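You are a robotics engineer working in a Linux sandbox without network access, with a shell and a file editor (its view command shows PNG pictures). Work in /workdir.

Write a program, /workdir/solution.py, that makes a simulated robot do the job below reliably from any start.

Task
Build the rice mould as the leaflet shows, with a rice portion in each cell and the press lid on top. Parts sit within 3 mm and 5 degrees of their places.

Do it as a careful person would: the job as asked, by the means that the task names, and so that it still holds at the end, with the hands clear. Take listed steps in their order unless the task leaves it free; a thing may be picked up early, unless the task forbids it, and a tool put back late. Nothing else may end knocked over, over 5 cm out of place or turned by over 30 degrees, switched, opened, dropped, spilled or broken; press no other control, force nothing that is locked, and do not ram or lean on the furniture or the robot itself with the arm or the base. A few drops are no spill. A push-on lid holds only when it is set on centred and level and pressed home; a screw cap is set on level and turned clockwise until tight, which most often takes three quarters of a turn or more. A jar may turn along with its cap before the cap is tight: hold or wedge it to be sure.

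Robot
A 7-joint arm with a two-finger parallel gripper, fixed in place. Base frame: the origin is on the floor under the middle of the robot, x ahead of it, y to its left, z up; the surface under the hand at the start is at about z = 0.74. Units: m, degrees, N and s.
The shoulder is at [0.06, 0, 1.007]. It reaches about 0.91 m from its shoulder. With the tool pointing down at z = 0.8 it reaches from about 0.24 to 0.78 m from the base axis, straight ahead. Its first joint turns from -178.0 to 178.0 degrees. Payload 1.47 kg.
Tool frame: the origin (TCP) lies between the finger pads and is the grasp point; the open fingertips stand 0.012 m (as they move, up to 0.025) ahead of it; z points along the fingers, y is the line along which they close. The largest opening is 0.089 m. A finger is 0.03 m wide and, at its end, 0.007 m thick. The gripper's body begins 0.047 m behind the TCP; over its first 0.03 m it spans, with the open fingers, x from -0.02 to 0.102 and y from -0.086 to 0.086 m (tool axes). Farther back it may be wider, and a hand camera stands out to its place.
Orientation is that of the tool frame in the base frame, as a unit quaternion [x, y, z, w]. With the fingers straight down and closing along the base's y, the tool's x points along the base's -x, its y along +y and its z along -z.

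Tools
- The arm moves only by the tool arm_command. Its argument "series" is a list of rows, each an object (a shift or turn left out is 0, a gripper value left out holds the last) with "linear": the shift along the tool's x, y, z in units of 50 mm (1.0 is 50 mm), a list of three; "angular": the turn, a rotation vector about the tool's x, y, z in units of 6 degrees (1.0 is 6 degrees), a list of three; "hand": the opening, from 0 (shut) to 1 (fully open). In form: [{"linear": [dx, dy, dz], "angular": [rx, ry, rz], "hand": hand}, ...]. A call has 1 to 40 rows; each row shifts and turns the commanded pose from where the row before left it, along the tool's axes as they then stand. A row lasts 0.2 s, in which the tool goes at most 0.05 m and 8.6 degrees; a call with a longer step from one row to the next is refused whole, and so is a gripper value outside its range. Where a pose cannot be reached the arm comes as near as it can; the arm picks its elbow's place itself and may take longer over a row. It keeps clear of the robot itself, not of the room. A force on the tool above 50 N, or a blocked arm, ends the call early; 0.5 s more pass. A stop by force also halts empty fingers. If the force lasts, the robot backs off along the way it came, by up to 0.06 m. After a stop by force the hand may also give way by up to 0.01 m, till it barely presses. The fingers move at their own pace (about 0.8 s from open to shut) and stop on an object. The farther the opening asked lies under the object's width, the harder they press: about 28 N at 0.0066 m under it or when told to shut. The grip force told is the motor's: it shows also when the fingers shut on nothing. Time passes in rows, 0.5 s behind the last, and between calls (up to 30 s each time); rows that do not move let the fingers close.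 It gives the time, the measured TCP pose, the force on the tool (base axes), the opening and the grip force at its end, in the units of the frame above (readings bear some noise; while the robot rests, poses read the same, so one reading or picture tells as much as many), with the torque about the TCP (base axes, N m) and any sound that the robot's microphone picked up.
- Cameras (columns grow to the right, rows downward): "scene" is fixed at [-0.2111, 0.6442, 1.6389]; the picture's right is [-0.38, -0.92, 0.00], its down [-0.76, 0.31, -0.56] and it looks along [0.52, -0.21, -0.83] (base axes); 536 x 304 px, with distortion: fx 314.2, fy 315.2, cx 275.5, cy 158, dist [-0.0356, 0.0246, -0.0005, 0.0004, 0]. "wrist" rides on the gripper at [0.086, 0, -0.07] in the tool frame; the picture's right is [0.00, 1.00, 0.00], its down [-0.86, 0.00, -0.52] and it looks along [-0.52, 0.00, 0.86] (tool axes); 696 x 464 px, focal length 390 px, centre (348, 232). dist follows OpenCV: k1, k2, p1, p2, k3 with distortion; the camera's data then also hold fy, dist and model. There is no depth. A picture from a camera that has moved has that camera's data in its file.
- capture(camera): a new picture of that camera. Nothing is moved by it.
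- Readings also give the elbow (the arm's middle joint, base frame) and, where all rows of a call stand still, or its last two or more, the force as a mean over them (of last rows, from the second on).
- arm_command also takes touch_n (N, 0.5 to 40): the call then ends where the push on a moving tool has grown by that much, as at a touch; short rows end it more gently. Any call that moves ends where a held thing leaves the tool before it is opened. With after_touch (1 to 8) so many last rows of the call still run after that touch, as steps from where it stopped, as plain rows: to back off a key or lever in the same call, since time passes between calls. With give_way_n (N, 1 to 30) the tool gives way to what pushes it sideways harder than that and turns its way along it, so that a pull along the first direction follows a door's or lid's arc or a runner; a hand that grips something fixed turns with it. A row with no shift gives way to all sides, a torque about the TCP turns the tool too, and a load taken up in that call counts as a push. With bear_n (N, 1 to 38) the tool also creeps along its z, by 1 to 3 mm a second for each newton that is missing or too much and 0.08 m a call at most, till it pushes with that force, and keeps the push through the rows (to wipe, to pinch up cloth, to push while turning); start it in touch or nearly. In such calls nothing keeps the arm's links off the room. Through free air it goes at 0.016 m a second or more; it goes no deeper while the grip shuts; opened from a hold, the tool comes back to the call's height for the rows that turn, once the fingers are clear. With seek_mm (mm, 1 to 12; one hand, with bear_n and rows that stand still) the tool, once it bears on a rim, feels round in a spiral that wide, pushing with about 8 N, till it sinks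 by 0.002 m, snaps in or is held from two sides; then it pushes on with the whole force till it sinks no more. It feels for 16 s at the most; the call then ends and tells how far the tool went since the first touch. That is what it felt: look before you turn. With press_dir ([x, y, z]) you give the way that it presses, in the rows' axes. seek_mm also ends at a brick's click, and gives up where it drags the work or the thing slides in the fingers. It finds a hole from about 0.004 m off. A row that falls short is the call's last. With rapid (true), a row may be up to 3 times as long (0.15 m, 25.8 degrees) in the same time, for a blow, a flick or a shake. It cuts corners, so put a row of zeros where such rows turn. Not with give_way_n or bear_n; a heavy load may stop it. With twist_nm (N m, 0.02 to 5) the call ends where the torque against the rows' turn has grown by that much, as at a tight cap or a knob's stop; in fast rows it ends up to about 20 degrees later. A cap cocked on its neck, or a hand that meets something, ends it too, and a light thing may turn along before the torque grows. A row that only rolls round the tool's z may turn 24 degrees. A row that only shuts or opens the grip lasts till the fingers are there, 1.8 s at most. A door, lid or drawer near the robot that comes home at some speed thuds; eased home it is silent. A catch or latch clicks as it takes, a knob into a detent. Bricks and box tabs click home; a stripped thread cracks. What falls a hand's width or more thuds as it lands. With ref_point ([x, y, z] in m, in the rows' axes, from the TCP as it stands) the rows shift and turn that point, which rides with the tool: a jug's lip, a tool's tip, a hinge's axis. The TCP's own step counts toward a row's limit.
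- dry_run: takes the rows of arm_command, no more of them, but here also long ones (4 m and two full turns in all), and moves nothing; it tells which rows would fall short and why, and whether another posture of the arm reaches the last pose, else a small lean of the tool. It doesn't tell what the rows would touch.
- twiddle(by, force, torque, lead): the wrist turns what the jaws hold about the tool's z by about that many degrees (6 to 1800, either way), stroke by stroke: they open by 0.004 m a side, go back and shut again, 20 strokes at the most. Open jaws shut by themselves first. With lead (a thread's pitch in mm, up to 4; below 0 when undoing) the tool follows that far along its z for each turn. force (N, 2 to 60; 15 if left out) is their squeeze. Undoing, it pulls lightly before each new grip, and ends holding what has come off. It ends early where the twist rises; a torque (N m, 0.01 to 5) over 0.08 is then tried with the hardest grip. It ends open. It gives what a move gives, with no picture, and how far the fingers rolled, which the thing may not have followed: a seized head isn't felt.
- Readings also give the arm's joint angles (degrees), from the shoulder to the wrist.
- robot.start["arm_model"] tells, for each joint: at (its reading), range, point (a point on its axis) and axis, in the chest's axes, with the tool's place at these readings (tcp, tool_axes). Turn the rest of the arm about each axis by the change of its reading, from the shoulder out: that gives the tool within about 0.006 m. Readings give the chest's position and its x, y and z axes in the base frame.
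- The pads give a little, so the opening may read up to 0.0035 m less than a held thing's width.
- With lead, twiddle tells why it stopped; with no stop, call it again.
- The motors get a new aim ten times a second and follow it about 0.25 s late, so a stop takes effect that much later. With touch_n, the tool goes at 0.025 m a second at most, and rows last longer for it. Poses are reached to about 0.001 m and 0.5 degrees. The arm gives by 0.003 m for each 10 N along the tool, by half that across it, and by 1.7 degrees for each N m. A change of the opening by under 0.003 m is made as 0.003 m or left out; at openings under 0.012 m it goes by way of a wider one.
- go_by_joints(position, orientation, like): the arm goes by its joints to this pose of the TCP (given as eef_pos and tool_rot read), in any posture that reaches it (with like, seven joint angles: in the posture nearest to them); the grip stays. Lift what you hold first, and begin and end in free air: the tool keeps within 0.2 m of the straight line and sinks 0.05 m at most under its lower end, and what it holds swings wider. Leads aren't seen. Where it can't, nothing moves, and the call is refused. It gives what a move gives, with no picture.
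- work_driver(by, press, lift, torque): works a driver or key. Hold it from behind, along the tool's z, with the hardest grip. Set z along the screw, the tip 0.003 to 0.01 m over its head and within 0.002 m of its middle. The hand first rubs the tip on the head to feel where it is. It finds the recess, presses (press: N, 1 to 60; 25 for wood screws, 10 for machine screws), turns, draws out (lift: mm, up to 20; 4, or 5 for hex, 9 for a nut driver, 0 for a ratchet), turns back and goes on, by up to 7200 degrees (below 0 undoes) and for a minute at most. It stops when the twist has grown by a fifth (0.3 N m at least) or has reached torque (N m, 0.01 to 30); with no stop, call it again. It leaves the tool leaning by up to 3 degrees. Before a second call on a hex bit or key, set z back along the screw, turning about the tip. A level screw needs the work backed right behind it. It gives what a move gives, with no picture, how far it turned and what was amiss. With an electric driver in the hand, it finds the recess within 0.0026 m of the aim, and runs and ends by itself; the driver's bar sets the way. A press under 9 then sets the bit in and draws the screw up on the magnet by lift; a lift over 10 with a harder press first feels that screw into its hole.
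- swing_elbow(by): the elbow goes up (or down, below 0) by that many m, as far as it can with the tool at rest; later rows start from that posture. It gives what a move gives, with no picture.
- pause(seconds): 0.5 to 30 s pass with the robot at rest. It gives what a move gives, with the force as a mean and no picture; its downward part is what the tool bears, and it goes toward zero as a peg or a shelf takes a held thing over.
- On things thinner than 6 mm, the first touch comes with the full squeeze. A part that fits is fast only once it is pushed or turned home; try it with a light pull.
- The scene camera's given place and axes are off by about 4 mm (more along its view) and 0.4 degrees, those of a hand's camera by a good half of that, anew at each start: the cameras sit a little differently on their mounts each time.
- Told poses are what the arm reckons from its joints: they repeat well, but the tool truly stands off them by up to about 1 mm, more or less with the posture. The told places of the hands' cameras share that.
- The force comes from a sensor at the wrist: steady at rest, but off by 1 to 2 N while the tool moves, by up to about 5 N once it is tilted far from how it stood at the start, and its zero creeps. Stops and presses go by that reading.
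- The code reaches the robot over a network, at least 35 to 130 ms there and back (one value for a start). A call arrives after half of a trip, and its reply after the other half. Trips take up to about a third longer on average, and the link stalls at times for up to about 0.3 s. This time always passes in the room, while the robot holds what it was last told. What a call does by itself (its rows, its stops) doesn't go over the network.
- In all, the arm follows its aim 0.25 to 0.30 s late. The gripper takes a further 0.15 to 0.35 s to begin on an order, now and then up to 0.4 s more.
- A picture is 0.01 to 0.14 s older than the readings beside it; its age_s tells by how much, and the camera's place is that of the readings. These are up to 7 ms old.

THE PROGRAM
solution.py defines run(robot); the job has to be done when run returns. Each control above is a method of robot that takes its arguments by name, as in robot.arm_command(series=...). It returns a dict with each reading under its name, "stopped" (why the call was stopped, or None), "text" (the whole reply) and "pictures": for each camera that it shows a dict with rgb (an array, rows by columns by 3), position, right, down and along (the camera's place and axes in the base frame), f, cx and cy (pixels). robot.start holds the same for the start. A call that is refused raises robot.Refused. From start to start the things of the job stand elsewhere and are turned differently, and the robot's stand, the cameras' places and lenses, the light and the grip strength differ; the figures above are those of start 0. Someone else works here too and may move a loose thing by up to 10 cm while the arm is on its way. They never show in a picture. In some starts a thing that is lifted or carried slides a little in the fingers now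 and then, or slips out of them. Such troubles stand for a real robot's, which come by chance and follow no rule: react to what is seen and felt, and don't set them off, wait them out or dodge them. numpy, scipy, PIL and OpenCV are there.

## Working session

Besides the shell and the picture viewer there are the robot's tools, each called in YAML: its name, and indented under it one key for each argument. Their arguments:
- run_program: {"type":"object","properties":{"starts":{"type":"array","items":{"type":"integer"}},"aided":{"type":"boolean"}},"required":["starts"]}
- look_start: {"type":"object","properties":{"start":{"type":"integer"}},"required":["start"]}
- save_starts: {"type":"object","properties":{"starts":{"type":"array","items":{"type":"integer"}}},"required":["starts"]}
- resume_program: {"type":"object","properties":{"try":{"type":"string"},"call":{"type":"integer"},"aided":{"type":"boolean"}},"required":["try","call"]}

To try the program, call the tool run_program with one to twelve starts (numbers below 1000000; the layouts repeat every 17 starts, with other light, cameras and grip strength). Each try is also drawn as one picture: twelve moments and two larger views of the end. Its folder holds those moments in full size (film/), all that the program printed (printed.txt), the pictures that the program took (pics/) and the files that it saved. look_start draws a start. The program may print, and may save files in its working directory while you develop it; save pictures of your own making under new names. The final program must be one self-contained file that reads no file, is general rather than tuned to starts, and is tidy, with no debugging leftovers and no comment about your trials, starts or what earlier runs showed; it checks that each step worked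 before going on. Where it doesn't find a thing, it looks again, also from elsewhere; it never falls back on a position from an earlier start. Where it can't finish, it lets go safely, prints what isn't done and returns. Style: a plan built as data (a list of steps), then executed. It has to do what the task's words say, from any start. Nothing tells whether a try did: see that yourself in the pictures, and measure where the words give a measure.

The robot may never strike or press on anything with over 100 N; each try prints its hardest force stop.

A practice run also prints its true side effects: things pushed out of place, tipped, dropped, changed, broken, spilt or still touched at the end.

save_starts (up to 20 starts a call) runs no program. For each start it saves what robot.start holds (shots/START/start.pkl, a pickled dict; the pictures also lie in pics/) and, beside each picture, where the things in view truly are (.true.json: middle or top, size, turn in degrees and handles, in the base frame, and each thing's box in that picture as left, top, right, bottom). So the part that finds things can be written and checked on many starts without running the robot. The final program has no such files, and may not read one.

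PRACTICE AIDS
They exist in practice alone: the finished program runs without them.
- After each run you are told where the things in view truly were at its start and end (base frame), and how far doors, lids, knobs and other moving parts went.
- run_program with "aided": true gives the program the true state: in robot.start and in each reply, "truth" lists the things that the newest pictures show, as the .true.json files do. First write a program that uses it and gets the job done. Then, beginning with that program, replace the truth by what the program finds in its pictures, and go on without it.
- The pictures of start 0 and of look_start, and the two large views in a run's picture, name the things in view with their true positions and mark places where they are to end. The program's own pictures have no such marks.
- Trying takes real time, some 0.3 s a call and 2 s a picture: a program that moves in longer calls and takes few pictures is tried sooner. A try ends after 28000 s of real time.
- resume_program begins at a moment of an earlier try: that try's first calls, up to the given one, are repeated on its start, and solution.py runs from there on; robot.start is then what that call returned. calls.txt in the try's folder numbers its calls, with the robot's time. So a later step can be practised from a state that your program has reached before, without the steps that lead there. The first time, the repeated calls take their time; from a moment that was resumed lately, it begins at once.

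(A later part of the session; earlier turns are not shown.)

```bash
cd /workdir && cat src/60_bench.py src/70_steps.py
```

```text
# ---------------------------------------------------------------- the work table

def place_of(kind, index):
    """Where the leaflet puts a part, in the frame of the base."""
    height = MOULD_TOP - BASE_TOP
    if kind == "wall":
        return level(0, 0, 0, 180 * index) @ level(0, GROOVE_Y, height, 0)
    if kind == "divider":
        return level(SLOT_X[index], 0, height, 90)
    if kind == "rice":
        return level(CELL_X[index], 0, SIZE["rice"][2], 90)
    return level(0, 0, height + SIZE["lid"][2], 0)


def covers(part, point, margin=0.0):
    return bool(np.all(np.abs(apply(inverse(part.frame), point)[:2]) < np.array(SIZE[part.kind][:2]) / 2 + margin))


class Bench:
    """What is known to lie where, and the moves and looks that the steps are made of."""

    def __init__(self, robot):
        self.arm = Arm(robot)
        self.joints = self.arm.joints
        scene = robot.start["pictures"]["scene"]
        eye, along = np.array(scene["position"]), np.array(scene["along"])
        self.ahead = self.joints.bearing(eye + along * (TABLE - eye[2]) / along[2])
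        self.base = None
        self.loose = []
        self.built = {}
        self.held = None

    def standing(self, but=None):
        """All parts known to be on the table or in the mould."""
        parts = [part for part in self.loose if part is not but]
        if self.base:
            parts += [self.base] + [Part(kind, self.base.frame @ frame) for (kind, _), frame in self.built.items()]
        return parts

    def carried(self, tool):
        return [Part(self.held.kind, tool @ self.held.frame)] if self.held else []

    # Moving

    def above(self, tool):
        """The pose raised until the hand and its load pass over everything."""
        boxes = hand_boxes(tool, 0.03) + [box for part in self.carried(tool) for box in part.boxes()]
        top = MOULD_TOP + (SIZE["lid"][2] + HANDLE[2] if ("lid", 0) in self.built else 0)
        return raised(tool, max(0.0, top + 0.03 - lowest(boxes)))

    def drawn_in(self, tool):
        """The pose drawn back from the leaflet, which stands behind the parts."""
        point = tool[:3, 3]
        if point[2] > 1.08:
            return tool
        inside = self.joints.at(self.joints.bearing(point), min(self.joints.radius(point), 0.6), point[2])
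        return pose(inside - point) @ tool

    def fly(self, target, opening=None):
        arm, here = self.arm, self.arm.goal
        if gap(here, target) < 0.11 and np.linalg.norm(turn_of(inverse(here) @ target)) < 25:
            return self.go(self.above(here), self.above(target), target, opening=opening)
        self.go(self.above(here), self.drawn_in(self.above(here)), opening=opening)
        arm.swing(self.drawn_in(self.above(target)))
        self.go(self.above(target), target)

    def go(self, *targets, **options):
        """Move through free air."""
        stopped = self.arm.move(*targets, step=0.03 if self.held else 0.04, **options)
        if stopped:
            raise Trouble("a move was stopped: " + stopped)

    # Looking

    def camera_at(self, bearing, radius, height, lean):
        return pose(self.joints.at(bearing, radius, height), (0, 0, bearing)) @ DOWN @ pose(turn=(0, lean, 0)) @ pose(-MOUNT[:3, 3])

    def findings(self, view, kind):
        found = search_rice(view) if kind == "rice" else search(view, kind)
        return [(quality, part) for quality, part in found
                if kind == "base" or not covers(self.base, part.frame[:3, 3], -0.01)]

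    def survey(self, wanted):
        """Look over the table, from more and more places, until these numbers of parts are found."""
        found = {kind: [] for kind in wanted}
        for radius, height, lean, turns in SURVEY:
            for turn in turns:
                missing = [kind for kind in wanted if sum(quality > 0.75 for quality, _ in found[kind]) < wanted[kind]]
                if missing:
                    self.fly(self.camera_at(self.ahead + turn, radius, height, lean))
                    view = self.arm.look()
                    for kind in missing:
                        found[kind] = distinct(found[kind] + self.findings(view, kind))
            if all(len(found[kind]) >= wanted[kind] for kind in wanted):
                break
        note("survey", {k: [round(float(q), 2) for q, _ in v] for k, v in found.items()})  #dev
        self.loose = [part for part in self.loose if part.kind not in wanted]
        return [part for kind in wanted for _, part in found[kind][:5 if kind == "rice" else wanted[kind]]]

    def track(self, view, reach=0.004):
        """Bring the poses of the base and of the walls in it up to date. False if they are not there."""
        walls = {index: Part(kind, self.base.frame @ frame) for (kind, index), frame in self.built.items() if kind == "wall"}
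        load, base = self.carried(view.tool), Part("base", self.base.frame)
        qualities = [fit([view], wall, load, reach) for wall in walls.values()]
        implied = [inverse(base.frame) @ wall.frame @ inverse(place_of("wall", index)) for index, wall in walls.items()]
        if len(walls) == 2:
            base.frame = base.frame @ level(*sum(implied)[:2, 3] / 2, 0, (yaw_of(implied[0]) + yaw_of(implied[1])) / 2)
            qualities.append(float(gap(*implied) < 0.004))
        elif walls:
            if gap(implied[0], np.eye(4)) > 0.002:
                base.frame = base.frame @ implied[0]
            fit([view], base, load + list(walls.values()), 0.002, spread=(0, 0.002, 0, 0, 0, 0.3), search=(1,))
        else:
            qualities.append(fit([view], base, load, reach))
        note("  track", np.round(qualities, 2), show(inverse(self.base.frame) @ base.frame), *map(show, implied))  #dev
        if min(qualities) < 0.6:
            return False
        self.base = base
        for index, wall in walls.items():
            self.built["wall", index] = inverse(base.frame) @ wall.frame
        return True

    def place(self, kind, index):
        """Where a part has to go. A divider goes by the slots of the walls as they stand."""
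        if kind != "divider":
            return self.base.frame @ place_of(kind, index)
        ends = [apply(self.base.frame @ self.built["wall", side], (x, SLOT_DEPTH - SIZE["wall"][1] / 2, 0))
                for side, x in enumerate((SLOT_X[index], -SLOT_X[index]))]
        return level(*(ends[0] + ends[1]) / 2, np.degrees(np.arctan2(*(ends[0] - ends[1])[1::-1])))

# ---------------------------------------------------------------- steps

# For each kind: height of the TCP over the part's top, width between the pads, opening on the way down,
# and how far along the part it may be taken.
GRIP = {
    "wall": (-0.008, 0.012, 0.026, (0, 0.02, -0.02, 0.04, -0.04, 0.07, -0.07, 0.10, -0.10)),
    "divider": (0.0, 0.004, 0.018, (0,)),
    "rice": (0.009, 0.033, 0.048, (0,)),
    "lid": (0.029, 0.022, 0.040, (0, 0.025, -0.025)),
}
IN_HAND = (0.005, 0.001, 0.004, 0.1, 4.0, 0.5)


def measure_base(bench):
    """Find the base and use it to measure how the wrist camera sits."""
    found = bench.survey({"base": 1})
    if not found:
        raise Trouble("the base is not to be seen")
    base, views = found[0], []
    bearing = bench.joints.bearing(base.frame[:3, 3])
    for turn, distance, lean in ((110, 0.205, 5), (-110, 0.205, 5), (0, 0.29, 15)):
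        hand = pose(base.frame[:3, 3], (0, 0, bearing + turn)) @ DOWN @ pose(turn=(0, lean, 0))
        bench.fly(hand @ pose(turn=turn_of(MOUNT)) @ pose((0, 0.03, -distance)) @ inverse(MOUNT))
        views.append(bench.arm.look())
    bench.arm.correction = calibrate(views, base)
    note("cal", show(bench.arm.correction), show(base.frame))  #dev
    bench.base = base


def find_parts(bench):
    for part in bench.survey({"wall": 2, "rack": 1, "rice": 3, "lid": 1}):
        bench.loose += [part] + (dividers_in(part) if part.kind == "rack" else [])


def choose_grasp(bench, part, places):
    """The least slanted grasp that is in reach and clear of all else: (pose in the part's frame, roll, place)."""
    height, _, opening, offsets = GRIP[part.kind]
    middle = part.frame[:3, 3]
    outward = np.sign(np.dot(part.frame[:2, :2].T, middle[:2] - bench.joints.shoulder[:2]))
    obstacles = [box for other in bench.standing(but=part) if gap(other.frame, part.frame) < 0.4 for box in other.boxes()]
    options = itertools.product(offsets, range(0, 31, 6), range(0, 11 if part.kind in ("rice", "divider") else 56, 5))
    for along, pitch, roll in sorted(options, key=lambda o: 250 * abs(o[0]) + 0.7 * o[1] + o[2]):
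        choices = []
        rolled = part.frame @ pose((along, 0, height), (roll * outward[1], 0, 0))
        for flip in (0, 180):
            turned = pose(turn=(0, -pitch * outward[0], 0)) @ level(0, 0, 0, flip) @ DOWN
            tool, grasp = rolled @ turned, pose((along, 0, height)) @ turned
            if not bench.joints.near_enough(tool):
                break
            hand = hand_boxes(tool, opening)
            if lowest(hand) < TABLE + 0.002 or min(clearance(box, hand_boxes(grasp, opening)[-1]) for box in Part(part.kind, np.eye(4)).boxes()) < 0.006:
                continue
            if min((clearance(a, b) for a in hand for b in obstacles), default=1) < 0.002:
                continue
            for index, place in places:
                choices.append((bench.joints.strain(tool, place @ grasp), inverse(part.frame) @ tool, grasp, index, place))
        choices = [choice for choice in choices if np.isfinite(choice[0])]
        if choices:
            note("grasp", part.kind, "r %.3f" % bench.joints.radius(middle), along, pitch, roll)  #dev
            return min(choices, key=lambda choice: choice[0])[1:4]
    raise Trouble(f"there is no way to take the {part.kind}")


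def confirm(bench, view, part):
    """Fit a loose part afresh in a close picture. False if it is not there."""
    old = part.frame  #dev
    if part.kind == "rice":
        seen = [other for _, other in bench.findings(view, "rice")]
        bench.loose += [other for other in seen if all(gap(other.frame, known.frame) > 0.03 for known in bench.loose)]
        found = [other for other in seen if gap(other.frame, part.frame) < 0.015]
        if found:
            turn = wrap(yaw_of(found[0].frame) - yaw_of(part.frame), 180)
            part.frame = level(*found[0].frame[:3, 3], yaw_of(part.frame) + turn)
        note("  confirm rice", len(found), show(inverse(old) @ part.frame), true_off(bench, part))  #dev
        return bool(found)
    quality = fit([view], part, bench.standing(but=part), reach=0.006 if part.kind == "divider" else 0.012)
    note("  confirm %.2f" % quality, ends_match(view, part), show(inverse(old) @ part.frame), true_off(bench, part))  #dev
    return quality > 0.6 and (part.kind == "divider" or ends_match(view, part) > 0)


def fetch(bench, kind, indices):
    """Take the nearest loose part of that kind. Returns which of the places it is held for."""
    arm = bench.arm
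    if not any(part.kind == kind for part in bench.loose):
        for part in bench.survey({"rack" if kind == "divider" else kind: 1}):
            bench.loose += [part] + (dividers_in(part) if part.kind == "rack" else [])
    part = min((part for part in bench.loose if part.kind == kind), key=lambda part: bench.joints.radius(part.frame[:3, 3]))
    turns = (0,) if kind == "wall" else (0, 180)
    places = [(index, bench.place(kind, index) @ level(0, 0, 0, turn)) for index in indices for turn in turns]
    approach, grasp, index = choose_grasp(bench, part, places)
    _, width, opening, _ = GRIP[kind]
    backs = ((0.06, 0, -0.09), (0.02, 0, -0.12), (-0.02, 0, -0.15)) if kind in ("wall", "lid") else ((0, 0, -0.06), (0, 0, -0.09))
    lookouts = [part.frame @ approach @ pose(back) for back in backs]
    bench.fly(next((tool for tool in lookouts if bench.joints.posture(tool) is not None), lookouts[-1]), opening=FULL_OPENING)
    if not confirm(bench, arm.look(), part):
        bench.loose.remove(part)
        raise Trouble(f"the {kind} is not where it was")
    tool = part.frame @ approach
    bench.go(tool @ pose((0, 0, -0.04)), opening=opening, rest=1)
    if arm.move(tool, step=0.005, touch_n=5):
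        bench.go(tool @ pose((0, 0, -0.06)))
        raise Trouble(f"the fingers met something on their way to the {kind}")
    arm.grip(0.0305 if kind == "rice" else 0)
    note("  grip", arm.opening, arm.reading["grasp_force"], arm.reading["wrist_force"], show(inverse(tool) @ arm.tool))  #dev
    bench.loose.remove(part)
    bench.held = Part(kind, inverse(grasp))
    bench.go(raised(tool, 0.03))
    return index


def check_hold(bench, view):
    """Fit the held part in the picture, since it may have slid in the fingers."""
    part, = bench.carried(view.tool)
    note("  inhand", bench.arm.opening, bench.arm.reading["grasp_force"], true_off(bench, part))  #dev
    if part.kind == "rice":
        return
    old = part.frame  #dev
    spread = np.array(IN_HAND) * (part.kind != "lid", 1, 1, 1, 0.1 if part.kind == "divider" else 1, 1)
    quality = fit([view], part, reach=0.008, spread=spread, search={"wall": (0, 2, 4), "divider": (0, 2), "lid": (1, 2, 4)}[part.kind])
    note("  held %.2f" % quality, show(inverse(old) @ part.frame))  #dev
    if quality < 0.5:
        raise Trouble(f"the {part.kind} does not sit in the fingers as it should")
    bench.held.frame = inverse(view.tool) @ part.frame


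def tool_for(bench, kind, index):
    """The tool pose that brings the held part to its place, the nearer way round."""
    turns = (0,) if kind == "wall" else (0, 180)
    tools = [bench.place(kind, index) @ level(0, 0, 0, turn) @ inverse(bench.held.frame) for turn in turns]
    return min(tools, key=bench.joints.strain)


def seat(bench, tool, entry):
    """Lower the held part into its fit, feeling round for it if it comes to stand on the rim."""
    arm = bench.arm
    bench.go(raised(tool, entry + 0.004))
    for size in (0, 0.0015, 0.003):
        if size:
            ring = ((0, 1), (0, -1), (1, -1), (1, 1), (-1, 1), (-1, -1), (0, 0))
            arm.move(*[arm.goal @ pose((size * x, size * y, 0)) for x, y in ring], step=0.0008, bear_n=4)
            arm.move(raised(tool, arm.goal[2, 3] - tool[2, 3] + 0.001))
        arm.move(raised(tool, -0.005), step=0.002, touch_n=3)
        note("  seat", size, show(inverse(tool) @ arm.tool), arm.reading["wrist_force"], arm.reading["ft_torque"])  #dev
        if arm.tool[2, 3] < tool[2, 3] + min(0.35 * entry, 0.006):
            return
    bench.go(raised(tool, entry + 0.01))
    raise Trouble(f"the {bench.held.kind} does not go in")


def put(bench, kind, index):
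    arm = bench.arm
    stations = {"wall": ((0.07, 0, 0.07), (0, 0, 0.017)), "divider": ((0, 0, 0.055),), "rice": ((0, 0, 0.06),),
                "lid": ((0, 0.13, 0.08),)}[kind]
    for ahead, aside, height in stations:
        tool = tool_for(bench, kind, index)
        bench.fly(raised(level(0, 0, 0, 0) @ pose(level(0, 0, 0, yaw_of(tool))[:3, :3] @ (ahead, aside, 0)) @ tool, height))
        view = arm.look()
        check_hold(bench, view)
        if not bench.track(view):
            raise Trouble("the base is not where it was")
    tool = tool_for(bench, kind, index)
    if kind == "rice":
        tool = raised(tool, MOULD_TOP + 0.002 - lowest(finger_boxes(tool, 0.03)))
        bench.go(raised(tool, 0.025))
        note("  lower", arm.move(tool, step=0.004, touch_n=2), arm.reading["grasp_force"])  #dev
    else:
        if kind == "lid":
            bench.go(raised(tool, 0.08))
        seat(bench, tool, {"wall": GROOVE_DEPTH, "divider": 0.04, "lid": LID_PADS}[kind])
    arm.grip(GRIP[kind][2] - (0.008 if kind == "rice" else 0))
    bench.held = None
    bench.built[kind, index] = place_of(kind, index)
    bench.go(raised(arm.goal, 0.05))
    arm.look()  #dev
    note("  placed", true_off(bench, Part(kind, bench.base.frame @ place_of(kind, index))))  #dev


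def true_off(bench, part):  #dev
    truth = bench.arm.truth  #dev
    if not truth:  #dev
        return ""  #dev
    truth = truth["things"] if isinstance(truth, dict) else truth  #dev
    mid = apply(part.frame, (0, 0, 0.004 if part.kind == "lid" else -SIZE[part.kind][2] / 2))  #dev
    c = [t for t in truth if part.kind in t["name"] and "rack" not in t["name"]]  #dev
    if not c:  #dev
        return "T none"  #dev
    t = min(c, key=lambda t: np.linalg.norm(t["centre"] - mid))  #dev
    d = (t["centre"] - mid) @ part.frame[:3, :3] * 1000  #dev
    return "T(%.1f %.1f %.1f yaw %.0f tilt %.0f)" % (*d, wrap(t["yaw"] + 90 * (part.kind in ("rice", "divider")) - yaw_of(part.frame), 180), t["tilt"])  #dev


def build(bench, kind, indices):
    indices = [index for index in indices if (kind, index) not in bench.built]
    if bench.held and bench.arm.opening < GRIP[kind][1] - 0.003:
        bench.held = None
        raise SystemError("dropped")
    if not bench.held:
        bench.bound_for = fetch(bench, kind, indices)
    put(bench, kind, bench.bound_for)


PLAN = ([("find the base", measure_base, ()), ("find the parts", find_parts, ())]
        + [(f"wall {number}", build, ("wall", (0, 1))) for number in (1, 2)]
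        + [(f"divider {number + 1}", build, ("divider", (index,))) for number, index in enumerate((0, 5, 2, 3, 1, 4))]
        + [(f"rice portion {index + 1}", build, ("rice", (index,))) for index in range(5)]
        + [("press lid", build, ("lid", (0,)))])


def run(robot):
    bench = Bench(robot)
    for name, step, arguments in PLAN:
        note("==", name)  #dev
        for attempt in range(3):
            try:
                step(bench, *arguments)
                break
            except SystemError:
                print("DROPPED")
                bench.arm.look()
                bench.go(raised(bench.arm.goal, 0.1), opening=FULL_OPENING)
                bench.arm.look()
                return
            except Trouble as trouble:
                note("TROUBLE", trouble)
        else:
            print("Not done:", name)
            bench.arm.look()  #dev
            return
    bench.fly(bench.camera_at(bench.joints.bearing(bench.base.frame[:3, 3]), bench.joints.radius(bench.base.frame[:3, 3]), 1.1, 31))
    bench.arm.look()  #dev
    print("DONE" + " " * 3000)  #dev
```

```bash
cd /workdir && ls runs | tail -20; ls runs/012_start10; ls runs/012_start10/pics | head -80; cat mont.py; cat dev.py
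```

```text
007_start10
007_start12
007_start3
007_start6
007_start7
007_start9
008_start5
009_start5
010_start5
010_start8
011_start5
011_start8
012_start0
012_start1
012_start10
012_start13
012_start2
012_start3
012_start6
012_start9
calls.txt
film
film.png
pics
printed.txt
solution.py
000_scene.json
000_scene.png
000_wrist.json
000_wrist.png
003_wrist.json
003_wrist.png
007_wrist.json
007_wrist.png
011_wrist.json
011_wrist.png
015_wrist.json
015_wrist.png
018_wrist.json
018_wrist.png
022_wrist.json
022_wrist.png
026_wrist.json
026_wrist.png
031_wrist.json
031_wrist.png
043_wrist.json
043_wrist.png
046_wrist.json
046_wrist.png
053_wrist.json
053_wrist.png
059_wrist.json
059_wrist.png
070_wrist.json
070_wrist.png
074_wrist.json
074_wrist.png
081_wrist.json
081_wrist.png
087_wrist.json
087_wrist.png
098_wrist.json
098_wrist.png
105_wrist.json
105_wrist.png
111_wrist.json
111_wrist.png
121_wrist.json
121_wrist.png
128_wrist.json
128_wrist.png
134_wrist.json
134_wrist.png
144_wrist.json
144_wrist.png
154_wrist.json
154_wrist.png
160_wrist.json
160_wrist.png
170_wrist.json
170_wrist.png
177_wrist.json
177_wrist.png
182_wrist.json
182_wrist.png
192_wrist.json
192_wrist.png
199_wrist.json
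199_wrist.png
204_wrist.json
204_wrist.png
214_wrist.json
214_wrist.png
221_wrist.json
221_wrist.png
226_wrist.json
226_wrist.png
236_wrist.json
236_wrist.png
242_wrist.json
242_wrist.png
248_wrist.json
248_wrist.png
257_wrist.json
257_wrist.png
import sys,cv2,numpy as np
out=sys.argv[1]; cols=int(sys.argv[2]); sc=float(sys.argv[3]); fs=sys.argv[4:]
ims=[]
for f in fs:
    im=cv2.imread(f); im=cv2.resize(im,None,fx=sc,fy=sc,interpolation=cv2.INTER_CUBIC if sc>1 else cv2.INTER_AREA)
    cv2.putText(im,'/'.join(f.split('/')[-3::2]),(4,14),0,0.45,(0,255,255),1); ims.append(im)
H=max(i.shape[0] for i in ims);W=max(i.shape[1] for i in ims)
ims=[cv2.copyMakeBorder(i,0,H-i.shape[0],0,W-i.shape[1],0) for i in ims]
while len(ims)%cols: ims.append(ims[0]*0)
cv2.imwrite(out,np.vstack([np.hstack(ims[i:i+cols]) for i in range(0,len(ims),cols)]))
import json,cv2,numpy as np,glob
def load(f):
    f=f.replace('.png','').replace('.json','')
    p=json.load(open(f+'.json')); p['rgb']=cv2.imread(f+'.png')[:,:,::-1].copy()
    for k in ('position','right','down','along'): p[k]=np.array(p[k])
    return p
def proj(p,X):
    d=X-p['position']; z=d@p['along']
    return np.stack([p['cx']+p['f']*(d@p['right'])/z,p['cy']+p['f']*(d@p['down'])/z],-1)
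def rect(p,c,yaw,z,xr,yr,res):
    a=np.radians(yaw); u=np.array([np.cos(a),np.sin(a),0]); v=np.array([-np.sin(a),np.cos(a),0])
    xs=np.arange(xr[0],xr[1],res); ys=np.arange(yr[1],yr[0],-res)
    X=np.array([c[0],c[1],z])+xs[None,:,None]*u+ys[:,None,None]*v
    uv=proj(p,X).astype(np.float32)
    im=cv2.remap(p['rgb'][:,:,::-1].copy(),uv[...,0],uv[...,1],cv2.INTER_CUBIC)
    for x in np.arange(np.ceil(xr[0]*100),xr[1]*100):
        i=int(round((x/100-xr[0])/res)); cv2.line(im,(i,0),(i,6),(0,255,255)); 
        if x%2==0: cv2.putText(im,str(int(x*10)),(i-8,18),0,0.35,(0,255,255))
    for y in np.arange(np.ceil(yr[0]*100),yr[1]*100):
        j=int(round((yr[1]-y/100)/res)); cv2.line(im,(0,j),(6,j),(0,255,255)); cv2.putText(im,str(int(y*10)),(8,j+4),0,0.35,(0,255,255))
    return im
def draw(view,parts,others=(),sc=1.0,win=1.5):
    import core as C
    im=np.clip(view.rgb[:,:,::-1],0,255).astype(np.uint8).copy(); im[~view.free]=im[~view.free]//2+np.array([60,0,0],np.uint8)
    im=cv2.resize(im,None,fx=sc,fy=sc,interpolation=cv2.INTER_CUBIC)
    for p in parts:
        if p.kind not in C.EDGES:
            for q in view.project(C.box_corners(*p.boxes()[0])): cv2.circle(im,tuple(((q+.5)*sc-.5).round().astype(int)),2,(255,0,255),-1)
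            continue
        s=C.Scan(view,p,[o for o in others if o is not p],0)
        if len(s.points)<4: continue
        t=s.matching(); o=t*0; uv=view.project(C.apply(p.frame,s.points['at']))
        for q,oo,tt in zip(uv,o,t):
            cv2.circle(im,tuple(((q+.5)*sc-.5).round().astype(int)),1,(0,255,0) if tt>.5 and abs(oo)<1.2 else (0,0,255),-1)
    return im
def tile(ims,cols):
    ims=list(ims)
    while len(ims)%cols: ims.append(ims[0]*0)
    return np.vstack([np.hstack(ims[i:i+cols]) for i in range(0,len(ims),cols)])
```

View /workdir/start0/pics/000_scene.png

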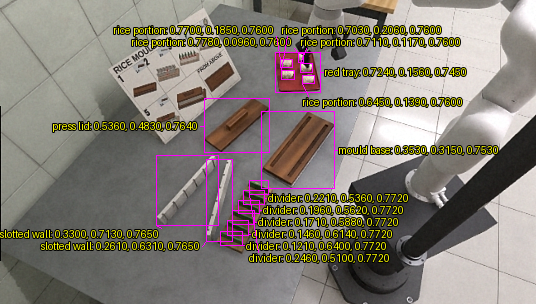

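View /workdir/runs/012_start10/film.png

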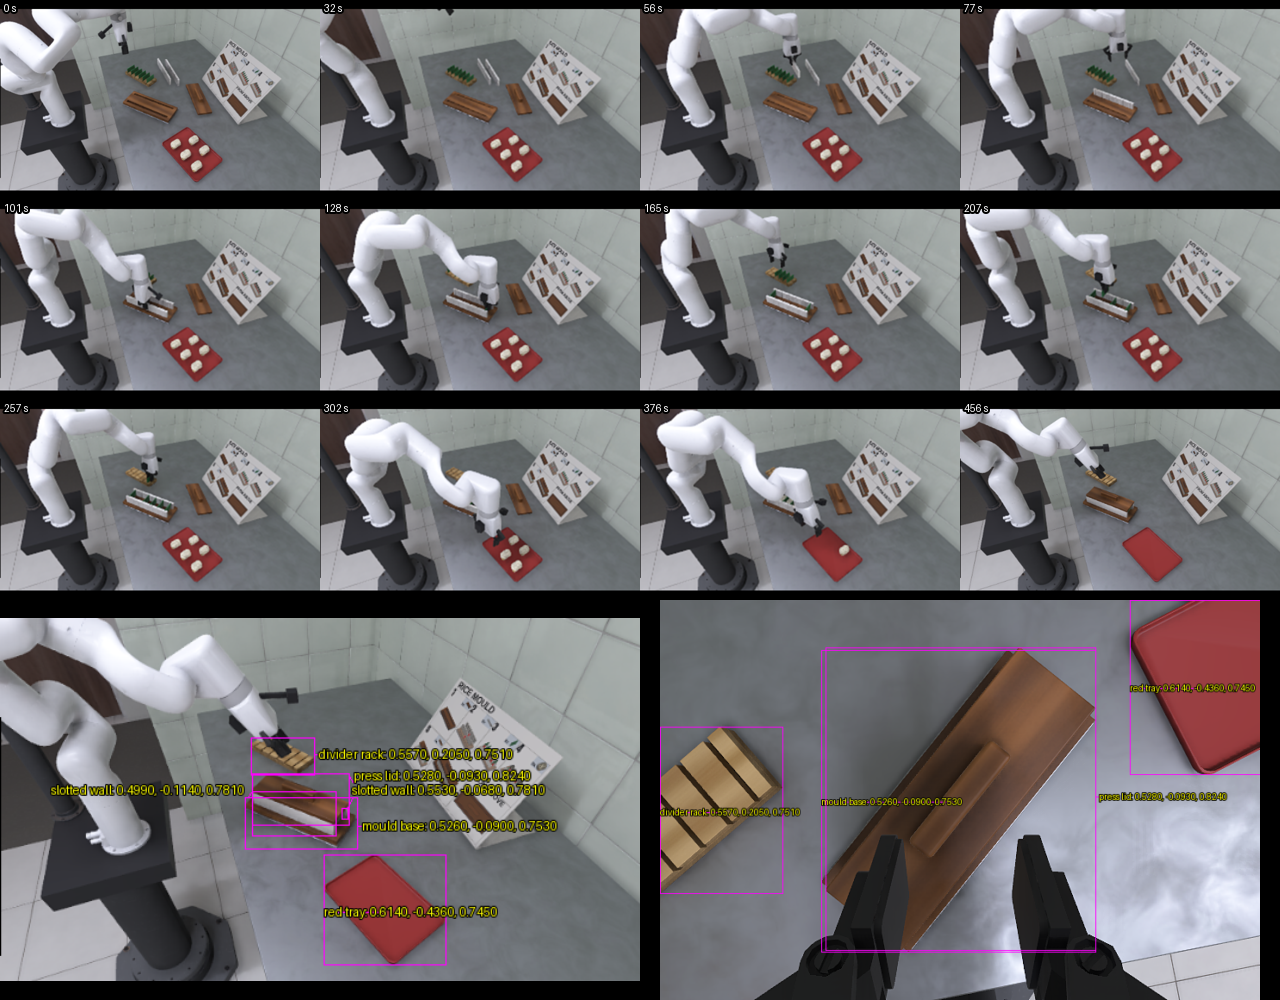

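```bash
cd /workdir && cut -c1-190 runs/012_start10/printed.txt | head -150
```

```text
   0.0 == find the base
   4.6 survey {'base': [1.0]}
  22.1 cal [0.38 0.80 0.07 | 0.07 -0.03 -0.42] [526.98 -91.01 766.00 | 0.00 0.00 130.54]
  22.1 == find the parts
  40.4 survey {'wall': [1.0, 0.99], 'rack': [0.98], 'rice': [0.96, 0.91, 0.88, 0.84, 0.83], 'lid': [0.79]}
  40.4 == wall 1
  40.4 grasp wall r 0.685 0 0 0
  45.9   confirm 0.91 2 [-0.52 -2.30 0.00 | 0.00 0.00 -0.11] T(0.6 1.5 0.0 yaw -0 tilt 0)
  52.2   grip 0.0122 28.0 [-0.2, -0.1, 0.3] [-0.17 0.25 0.06 | 0.00 0.16 -0.12]
  61.5   inhand 0.0122 27.5 T(0.6 -0.2 0.3 yaw 0 tilt 0)
  61.5   held 0.98 [1.05 -1.11 1.53 | 0.00 0.18 0.43]
  61.5   track [1.] [0.30 0.59 0.00 | 0.00 0.00 -0.28]
  64.8   inhand 0.0122 27.5 T(-0.4 0.6 -1.3 yaw -0 tilt 0)
  64.8   held 0.98 [0.01 -0.04 -0.00 | 0.00 -0.05 0.05]
  64.8   track [0.96] [-0.00 0.11 0.00 | 0.00 0.00 0.02]
  68.4   seat 0 [0.07 -0.12 -1.26 | -0.16 0.07 -0.15] [0.1, -0.1, -0.7] [0.0, 0.0, 0.01]
  71.8   placed T(-0.4 0.4 0.0 yaw -0 tilt 0)
  71.8 == wall 2
  71.8 grasp wall r 0.724 0 6 0
  79.3 AIM OFF [-1.29 -6.09 -0.16 | -0.10 -0.08 0.11]
  79.3   confirm 1.00 1 [1.20 1.21 0.00 | 0.00 0.00 -0.11] T(-0.1 -0.9 0.0 yaw -0 tilt 0)
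  85.1   grip 0.0122 27.7 [-0.1, -0.1, 0.4] [0.31 -0.23 0.20 | 0.23 0.07 0.03]
  94.0   inhand 0.0122 27.7 T(0.4 0.0 0.9 yaw -1 tilt 0)
  94.0   held 1.00 [-0.34 0.61 1.18 | 0.00 -0.25 0.17]
  94.0   track [0.98] [0.00 -0.65 0.00 | 0.00 0.00 0.12] [0.73 -0.41 0.00 | 0.00 0.00 0.17]
  97.4   inhand 0.0122 28.2 T(0.4 0.0 -1.0 yaw -1 tilt 0)
  97.4   held 1.00 [-0.01 -0.02 0.18 | 0.00 0.49 0.03]
  97.4   track [0.92] [0.00 0.17 0.00 | 0.00 0.00 -0.04] [0.98 -0.22 0.00 | 0.00 0.00 -0.03]
 100.8   seat 0 [0.46 -0.17 -1.22 | -0.12 0.24 -0.10] [-0.5, 0.3, 0.5] [-0.15, -0.08, -0.04]
 104.3   placed T(0.4 -0.4 0.0 yaw -0 tilt 0)
 104.3 == divider 1
 104.3 grasp divider r 0.534 0 0 0
 109.8   confirm 0.73 2 [0.19 -0.27 0.00 | 0.00 0.00 -0.03] T(0.4 -0.5 0.0 yaw -1 tilt 0)
 115.2   grip 0.0042 26.0 [0.0, 0.1, 0.3] [0.24 -0.34 0.11 | -0.25 0.05 0.11]
 121.1   inhand 0.0042 25.5 T(0.1 -0.7 -0.3 yaw -0 tilt 0)
 121.1   held 0.94 [0.16 0.21 0.87 | -0.01 -0.00 -0.03]
 121.1   track [1.   0.87 1.  ] [-0.05 1.20 0.00 | 0.00 0.00 0.11] [-0.04 0.98 0.00 | 0.00 0.00 0.13] [-0.07 1.42 0.00 | 0.00 0.00 0.09]
 127.6   seat 0 [0.06 0.46 -0.77 | 0.08 0.14 -0.19] [0.2, 0.0, 0.7] [-0.01, 0.04, 0.01]
 131.0   placed T(0.1 -0.4 0.0 yaw 1 tilt 0)
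 131.0 == divider 2
 131.0 grasp divider r 0.535 0 0 0
 138.0   confirm 0.81 0 [0.23 -0.31 0.00 | 0.00 0.00 -0.29] T(0.0 -1.2 0.0 yaw -1 tilt 0)
 143.5   grip 0.0042 25.6 [-0.2, 0.1, 0.6] [0.23 -0.04 0.10 | -0.08 -0.14 -0.15]
 149.1   inhand 0.0042 26.0 T(0.3 -0.2 0.3 yaw -1 tilt 0)
 149.1   held 0.74 [0.45 0.99 -1.28 | -0.02 0.01 0.38]
 149.1   track [1.   0.97 1.  ] [-0.88 -2.43 0.00 | 0.00 0.00 0.13] [-0.50 -2.49 0.00 | 0.00 0.00 -0.09] [-1.27 -2.37 -0.00 | 0.00 0.00 0.35]
 155.8   seat 0 [0.37 0.04 1.38 | -0.24 0.03 0.00] [-0.1, 0.1, 0.7] [-0.02, 0.02, 0.0]
 159.2   placed T(-0.8 -1.4 0.0 yaw 0 tilt 0)
 159.2 == divider 3
 159.2 grasp divider r 0.537 0 0 0
 165.7   confirm 0.66 2 [0.59 -0.23 0.00 | 0.00 0.00 0.08] T(-0.3 -0.7 0.0 yaw -1 tilt 0)
 171.1   grip 0.0042 25.4 [0.1, 0.1, 0.3] [0.62 0.27 -0.20 | -0.11 -0.03 0.33]
 176.9   inhand 0.0042 25.8 T(0.1 -0.8 -0.2 yaw -0 tilt 0)
 176.9   held 0.87 [-0.14 0.32 0.80 | -0.00 0.00 -0.04]
 176.9   track [0.9  0.75 1.  ] [0.19 1.50 0.00 | 0.00 0.00 -0.15] [-0.04 1.25 0.00 | 0.00 0.00 -0.27] [0.43 1.75 -0.00 | 0.00 0.00 -0.04]
 179.5   seat 0 [0.57 0.49 -38.91 | 0.04 -0.10 -0.15] [-0.3, 0.0, 0.1] [0.01, -0.02, 0.0]
 188.3   seat 0.0015 [0.50 0.43 -1.11 | 0.00 0.00 -0.15] [0.2, 0.0, 0.5] [0.01, 0.01, 0.0]
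 191.7   placed T(0.5 -0.7 0.0 yaw -0 tilt 0)
 191.7 == divider 4
 191.7 grasp divider r 0.541 0 0 0
 197.1   confirm 0.91 2 [0.63 0.15 0.00 | 0.00 0.00 0.05] T(0.8 -0.9 0.0 yaw -1 tilt 0)
 202.4   grip 0.0042 25.2 [0.1, 0.0, 0.3] [0.18 0.14 -0.20 | 0.11 0.03 -0.06]
 209.4   inhand 0.0042 25.5 T(0.0 -0.3 0.2 yaw -0 tilt 0)
 209.4   held 0.74 [-0.44 0.61 1.09 | 0.00 -0.00 -0.09]
 209.4   track [0.9 0.8 1. ] [0.04 -0.47 0.00 | 0.00 0.00 0.01] [-0.14 -0.82 0.00 | 0.00 0.00 -0.03] [0.21 -0.13 0.00 | 0.00 0.00 0.05]
 215.8   seat 0 [0.08 0.20 -0.90 | 0.04 -0.11 0.27] [0.2, 0.0, 0.7] [-0.01, 0.03, 0.0]
 219.2   placed T(1.1 -0.7 0.0 yaw -0 tilt 0)
 219.2 == divider 5
 219.2 grasp divider r 0.548 0 0 0
 225.9   confirm 0.97 2 [1.24 0.56 0.00 | 0.00 0.00 0.18] T(0.5 -0.6 0.0 yaw 0 tilt 0)
 231.2   grip 0.0042 25.2 [0.2, -0.1, 0.3] [0.47 0.08 0.09 | 0.11 0.03 0.18]
 237.0   inhand 0.0042 26.2 T(0.1 -0.0 0.1 yaw -0 tilt 0)
 237.0   held 0.87 [-0.75 0.38 1.23 | 0.01 0.00 -0.05]
 237.0   track [0.94 0.78 1.  ] [-0.01 0.94 0.00 | 0.00 0.00 0.02] [-0.43 0.50 0.00 | 0.00 0.00 0.02] [0.41 1.39 0.00 | 0.00 0.00 0.03]
 243.4   seat 0 [-0.04 0.02 -1.24 | -0.07 -0.14 -0.30] [-0.1, -0.1, 1.0] [0.02, 0.03, 0.01]
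 246.8   placed T(0.7 -1.2 0.0 yaw -0 tilt 0)
 246.8 == divider 6
 246.8 grasp divider r 0.557 0 0 0
 253.4   confirm 0.82 2 [1.26 0.58 0.00 | 0.00 0.00 0.18] T(0.3 -0.7 0.0 yaw 0 tilt 0)
 258.9   grip 0.0042 25.5 [0.1, -0.1, 0.4] [-0.16 -0.02 0.19 | -0.08 -0.14 0.07]
 264.3   inhand 0.0042 25.7 T(-0.1 0.1 0.2 yaw 0 tilt 0)
 264.3   held 0.77 [-1.05 0.93 1.44 | -0.01 -0.00 0.42]
 264.3   track [0.96 0.8  1.  ] [-0.43 -1.40 0.00 | 0.00 0.00 -0.06] [-0.28 -1.81 0.00 | 0.00 0.00 -0.10] [-0.59 -0.99 0.00 | 0.00 0.00 -0.02]
 270.7   seat 0 [0.36 0.09 -1.24 | 0.12 0.04 -0.08] [0.2, 0.2, 0.5] [-0.03, 0.03, -0.01]
 274.1   placed T(0.3 -1.4 0.0 yaw -0 tilt 0)
 274.1 == rice portion 1
 274.1 grasp rice r 0.630 0 0 0
 281.2   confirm rice 1 [4.82 -0.84 0.00 | 0.00 0.00 -3.62] T(0.8 -2.1 0.0 yaw -2 tilt 0)
 286.6   grip 0.0319 3.9 [0.2, 0.0, 0.2] [0.05 -0.02 0.30 | -0.24 0.08 -0.23]
 292.1   inhand 0.0319 4.0 T(0.1 -0.3 0.6 yaw -1 tilt 0)
 292.1   track [0.94 1.   1.  ] [1.10 1.55 0.00 | 0.00 0.00 -0.00] [0.95 1.10 0.00 | 0.00 0.00 0.09] [1.24 2.00 0.00 | 0.00 0.00 -0.09]
 295.3   lower None 4.4
 298.9   placed T(0.7 -0.1 -0.5 yaw -0 tilt 0)
 298.9 == rice portion 2
 298.9 grasp rice r 0.688 0 0 0
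 304.6   confirm rice 1 [5.63 -1.74 0.00 | 0.00 0.00 -3.16] T(0.1 -1.1 0.0 yaw -4 tilt 0)
 310.0   grip 0.0319 3.3 [0.1, 0.0, 0.6] [0.08 0.34 -0.39 | 0.07 0.25 0.19]
 316.4   inhand 0.0319 3.6 T(-0.1 -0.4 0.0 yaw -1 tilt 0)
 316.4   track [0.93 0.86 1.  ] [-0.59 -0.44 0.00 | 0.00 0.00 0.04] [-0.94 -0.99 0.00 | 0.00 0.00 0.06] [-0.24 0.10 0.00 | 0.00 0.00 0.01]
 319.5   lower None 3.4
 322.9   placed T(-0.8 -0.2 -0.5 yaw -0 tilt 0)
 322.9 == rice portion 3
 322.9 grasp rice r 0.709 0 0 0
 328.4   confirm rice 1 [6.04 -0.72 0.00 | 0.00 0.00 -3.86] T(0.8 -1.6 0.0 yaw -3 tilt 0)
 333.8   grip 0.0319 4.3 [0.3, 0.0, 0.6] [-0.13 -0.12 0.01 | 0.23 0.04 -0.02]
 340.1   inhand 0.0319 4.2 T(0.2 -0.3 0.1 yaw -0 tilt 0)
 340.1   track [0.9  0.87 1.  ] [0.12 -0.42 0.00 | 0.00 0.00 -0.02] [-0.55 -0.92 0.00 | 0.00 0.00 -0.03] [0.79 0.07 0.00 | 0.00 0.00 -0.01]
 343.2   lower None 4.3
 346.4   placed T(0.5 -0.9 -0.5 yaw -1 tilt 0)
 346.4 == rice portion 4
 346.4 grasp rice r 0.748 0 0 10
 353.7   confirm rice 1 [6.72 -1.78 0.00 | 0.00 0.00 -4.41] T(-0.0 -2.1 0.0 yaw -3 tilt 0)
 359.1   grip 0.0327 5.4 [0.4, 0.5, 0.5] [-0.06 0.15 0.04 | 0.10 0.07 0.11]
 365.9   inhand 0.0327 5.2 T(-0.6 -1.3 0.3 yaw -0 tilt 11)
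 365.9   track [0.92 0.87 1.  ] [-0.74 -0.30 0.00 | 0.00 0.00 -0.01] [-0.55 -0.77 0.00 | 0.00 0.00 -0.04] [-0.92 0.17 0.00 | 0.00 0.00 0.02]
 369.0   lower None 5.1
 372.4   placed T(-1.4 0.3 -0.5 yaw -0 tilt 0)
 372.4 == rice portion 5
 372.4 grasp rice r 0.764 0 6 10
 378.4   confirm rice 1 [6.57 -0.74 0.00 | 0.00 0.00 -2.09] T(1.2 -2.6 0.0 yaw -4 tilt 0)
 383.5   grip 0.0327 4.9 [0.2, 0.7, 0.5] [-0.27 -0.15 0.46 | -0.01 -0.03 -0.15]
 390.8   inhand 0.0327 4.9 T(-0.2 -0.8 0.2 yaw 1 tilt 10)
 390.8   track [0.93 0.96 1.  ] [-0.08 -0.14 0.00 | 0.00 0.00 0.08] [0.05 -0.58 0.00 | 0.00 0.00 -0.06] [-0.22 0.29 0.00 | 0.00 0.00 0.22]
 393.8   lower None 4.8
 397.2   placed T(1.0 -0.5 -0.5 yaw -1 tilt 0)
 397.2 == press lid
 397.2 grasp lid r 0.773 0 0 15
 403.8 AIM OFF [-0.10 0.55 -1.47 | -0.10 -0.03 0.03]
 403.8   confirm 0.99 2 [2.34 6.72 0.00 | 0.00 0.00 -0.13] T(0.6 0.6 0.0 yaw -1 tilt 0)
 410.1 TROUBLE the fingers met something on their way to the lid
 410.1 grasp lid r 0.766 0 0 15
 413.0   confirm 0.99 2 [-0.01 -0.24 0.00 | 0.00 0.00 -0.02] T(0.7 0.8 0.0 yaw -1 tilt 0)
 418.7 TROUBLE the fingers met something on their way to the lid
 418.7 grasp lid r 0.766 0 0 15
 421.6   confirm 0.99 2 [-0.02 0.07 0.00 | 0.00 0.00 0.01] T(0.7 0.8 0.0 yaw -1 tilt 0)
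 427.3   grip 0.022 28.0 [-3.1, 0.7, 7.8] [-0.54 0.41 -4.87 | 0.48 0.04 -0.19]
 436.7   inhand 0.022 28.1 T(0.7 -0.8 -0.1 yaw -0 tilt 0)
 436.7   held 0.94 [-0.01 -0.29 -0.15 | -0.00 -0.32 0.24]
 436.7   track [1. 1. 1.] [-0.68 0.54 0.00 | 0.00 0.00 -0.32] [-0.40 0.43 0.00 | 0.00 0.00 -0.23] [-0.95 0.64 0.00 | 0.00 0.00 -0.40]
 441.3   seat 0 [0.45 -1.05 -4.25 | -0.30 -0.05 0.00] [-0.1, 0.2, -2.3] [-0.02, -0.01, 0.0]
 448.6   seat 0.0015 [-0.65 -0.02 0.15 | -0.15 0.01 -0.15] [-2.7, 2.7, 0.4] [-0.01, -0.03, -0.05]
 451.9 AIM OFF [0.96 1.32 -0.61 | 0.10 0.27 -0.15]
 451.9   placed T(-0.5 0.2 0.0 yaw -0 tilt 0)
DONE                                                                                                                                                                                          
```

```bash
cd /workdir && sed -n 50,64p runs/012_start10/calls.txt | cut -c1-260; grep -h "AIM OFF" runs/012_start*/printed.txt | cut -c1-100
```

```text
50 83.7 s arm_command
51 85.1 s arm_command
52 86.0 s arm_command
53 89.1 s arm_command
54 92.1 s go_by_joints
55 92.9 s arm_command
56 94.0 s pause
57 94.2 s capture
58 96.3 s arm_command
59 97.4 s pause
60 97.5 s capture
61 98.4 s arm_command
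62 100.8 s arm_command
63 102.1 s arm_command
64 103.1 s arm_command
 127.8 AIM OFF [0.24 1.62 0.34 | 0.11 0.04 0.15]
  74.8 AIM OFF [-2.37 -8.12 1.05 | 0.16 0.02 0.03]
  79.3 AIM OFF [-1.29 -6.09 -0.16 | -0.10 -0.08 0.11]
 403.8 AIM OFF [-0.10 0.55 -1.47 | -0.10 -0.03 0.03]
 451.9 AIM OFF [0.96 1.32 -0.61 | 0.10 0.27 -0.15]
  96.1 AIM OFF [0.62 1.19 -1.04 | -0.16 0.07 0.04]
 111.2 AIM OFF [0.10 1.68 -0.04 | -0.12 -0.09 0.09]
 156.1 AIM OFF [0.08 3.68 -1.02 | 0.17 -0.15 -0.06]
```

```bash
cd /workdir && for s in 0 13 6 9 3; do echo "--- $s"; grep -v '^ *$' runs/012_start$s/printed.txt | tail -14 | cut -c1-200; done
```

```text
--- 0
 127.8   confirm 0.90 2 [-1.46 0.95 0.00 | 0.00 0.00 -0.15] T(0.9 -0.5 0.0 yaw -0 tilt 0)
 133.7   grip 0.0041 25.5 [-0.1, -0.1, -0.1] [-0.13 -1.59 0.23 | 0.04 -0.11 -0.00]
 140.1   inhand 0.0041 25.6 T(0.5 -1.3 0.3 yaw 0 tilt 0)
 140.1   held 1.00 [0.10 0.16 0.46 | 0.00 -0.01 -0.02]
 140.1   track [1.   0.98 1.  ] [-0.32 -1.36 0.00 | 0.00 0.00 0.05] [-0.53 -1.26 0.00 | 0.00 0.00 -0.11] [-0.11 -1.45 0.00 | 0.00 0.00 0.21]
 146.4   seat 0 [0.32 -0.25 -0.23 | -0.00 -0.01 0.07] [-0.1, -0.1, 0.1] [0.01, -0.01, 0.0]
 149.5   placed T(-0.3 -0.9 0.0 yaw 1 tilt 0)
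 149.5 == divider 3
 149.5 grasp divider r 0.577 0 0 0
 155.6   confirm 0.76 0 [1.07 -3.36 0.00 | 0.00 0.00 -0.16] T(-1.8 0.9 0.0 yaw -0 tilt 6)
 160.9   grip 0.0041 25.6 [1.2, -0.9, 0.1] [-0.11 0.75 0.13 | -0.26 0.02 0.09]
 162.4 STOPPED stopped in row 1: the held thing left the tool; the commanded pose is now the measured one [0.1912, 0.5617, 0.843] 0.0
 162.4 TROUBLE a move was stopped: stopped in row 1: the held thing left the tool; the commanded pose is now the measured one
DROPPED
--- 13
 191.0 SWING STOPPED t: 191.0
eef_pos: [0.5317, 0.3237, 0.8761]
tool_rot: [0.996, 0.088, 0.0, -0.002]
wrist_force: [-0.1, 0.4, 0.1]
ft_torque: [-0.05, -0.02, 0.0]
grip_width: 0.0
grasp_force: 16.9
joint angles: [33.6, 24.5, 0.8, 99.9, -0.2, 55.6, 24.4]
elbow: [0.1999, 0.094, 1.252]
chest position: [-0.0, -0.0001, 1.0071]
chest axes: [[1.0, 0.0, 0.0], [0.0, 1.0, 0.0], [0.0, 0.0, 1.0]]
stopped: the held thing left the t
 191.0 TROUBLE the arm was stopped on its way: the held thing left the tool; the commanded pose is now the measured one
DROPPED
--- 6
 102.2   grip 0.0119 26.6 [1.0, 0.0, 3.7] [0.41 -0.59 -0.14 | -0.07 -0.01 -0.06]
 110.7   inhand 0.0119 27.3 T(-0.9 0.0 -0.9 yaw 0 tilt 0)
 110.7   held 0.96 [0.17 0.05 -0.89 | -0.00 -1.19 -0.11]
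 110.7   track [0.93] [0.00 -0.26 0.00 | 0.00 0.00 -0.02] [-0.13 -0.60 0.00 | 0.00 0.00 -0.27]
 114.7   inhand 0.0119 26.4 T(-2.1 0.6 -5.5 yaw 0 tilt 3)
 114.7   held 0.98 [-2.12 0.03 -5.08 | 0.00 -2.76 -0.05]
 114.7   track [1.] [-0.00 0.11 0.00 | 0.00 0.00 -0.09] [-0.04 -0.06 0.00 | 0.00 0.00 -0.19]
 118.2   seat 0 [0.43 -0.24 0.06 | -0.07 0.40 -0.14] [-0.8, -0.6, 2.7] [0.16, 0.36, -0.02]
 121.7   placed T(-1.4 0.0 0.0 yaw 0 tilt 0)
 121.7 == divider 1
 121.7 TROUBLE there is no way to take the divider
 121.7 TROUBLE there is no way to take the divider
 121.7 TROUBLE there is no way to take the divider
Not done: divider 1
--- 9
  94.4 == wall 2
  94.4 grasp wall r 0.862 0 0 50
 102.2   confirm 0.97 2 [-0.53 0.13 0.00 | 0.00 0.00 0.04] T(-1.1 0.1 0.0 yaw 0 tilt 0)
 107.6 TROUBLE the fingers met something on their way to the wall
 107.6 grasp wall r 0.863 0 0 50
 111.2 AIM OFF [0.10 1.68 -0.04 | -0.12 -0.09 0.09]
 111.2   confirm 0.70 0 [4.96 6.41 0.00 | 0.00 0.00 0.03] T(-5.9 0.7 0.0 yaw 0 tilt 0)
 111.2 TROUBLE the wall is not where it was
 137.7 survey {'wall': [1.0]}
 137.7 grasp wall r 0.869 0 0 55
 148.7   confirm 0.98 2 [-0.82 -0.15 0.00 | 0.00 0.00 0.13] T(-0.4 1.1 0.0 yaw 0 tilt 0)
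 155.0 TROUBLE the fingers met something on their way to the wall
Not done: wall 2
 156.1 AIM OFF [0.08 3.68 -1.02 | 0.17 -0.15 -0.06]
--- 3
 458.9   held 0.94 [0.00 0.84 2.43 | -0.00 0.06 0.05]
 458.9   track [1.   0.93 1.  ] [0.08 0.18 0.00 | 0.00 0.00 0.01] [0.12 0.30 0.00 | 0.00 0.00 0.04] [0.04 0.06 0.00 | 0.00 0.00 -0.02]
 464.0   seat 0 [0.12 0.14 -8.28 | 0.04 -0.05 0.13] [0.1, -0.2, -1.7] [-0.01, -0.01, -0.01]
 471.3   seat 0.0015 [-0.14 -0.11 -8.28 | 0.04 -0.05 0.13] [0.1, -0.2, -1.8] [-0.01, -0.01, -0.01]
 483.7   seat 0.003 [0.42 -1.03 -8.49 | -0.20 0.04 -0.21] [0.0, -0.1, -1.7] [-0.01, -0.03, -0.01]
 484.6 TROUBLE the lid does not go in
 487.6   inhand 0.0221 25.9 T(1.2 -4.1 -7.4 yaw 0 tilt 0)
 487.6   held 0.94 [0.00 0.94 2.45 | 0.00 0.16 0.01]
 487.6   track [1.   0.87 1.  ] [0.22 -0.14 0.00 | 0.00 0.00 -0.09] [0.13 -0.08 0.00 | 0.00 0.00 -0.02] [0.31 -0.19 0.00 | 0.00 0.00 -0.16]
 491.7   seat 0 [0.55 -0.74 -15.23 | 0.13 0.35 -0.09] [-0.3, -0.1, 0.0] [0.02, 0.01, 0.01]
 498.9   seat 0.0015 [-0.08 0.26 -10.12 | -0.31 0.19 0.03] [-0.4, -0.3, -0.8] [0.03, -0.14, -0.01]
 511.4   seat 0.003 [0.04 0.18 -10.03 | -0.18 -0.02 0.03] [-0.2, -0.5, -1.2] [0.01, 0.13, -0.02]
 512.3 TROUBLE the lid does not go in
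Not done: press lid
```

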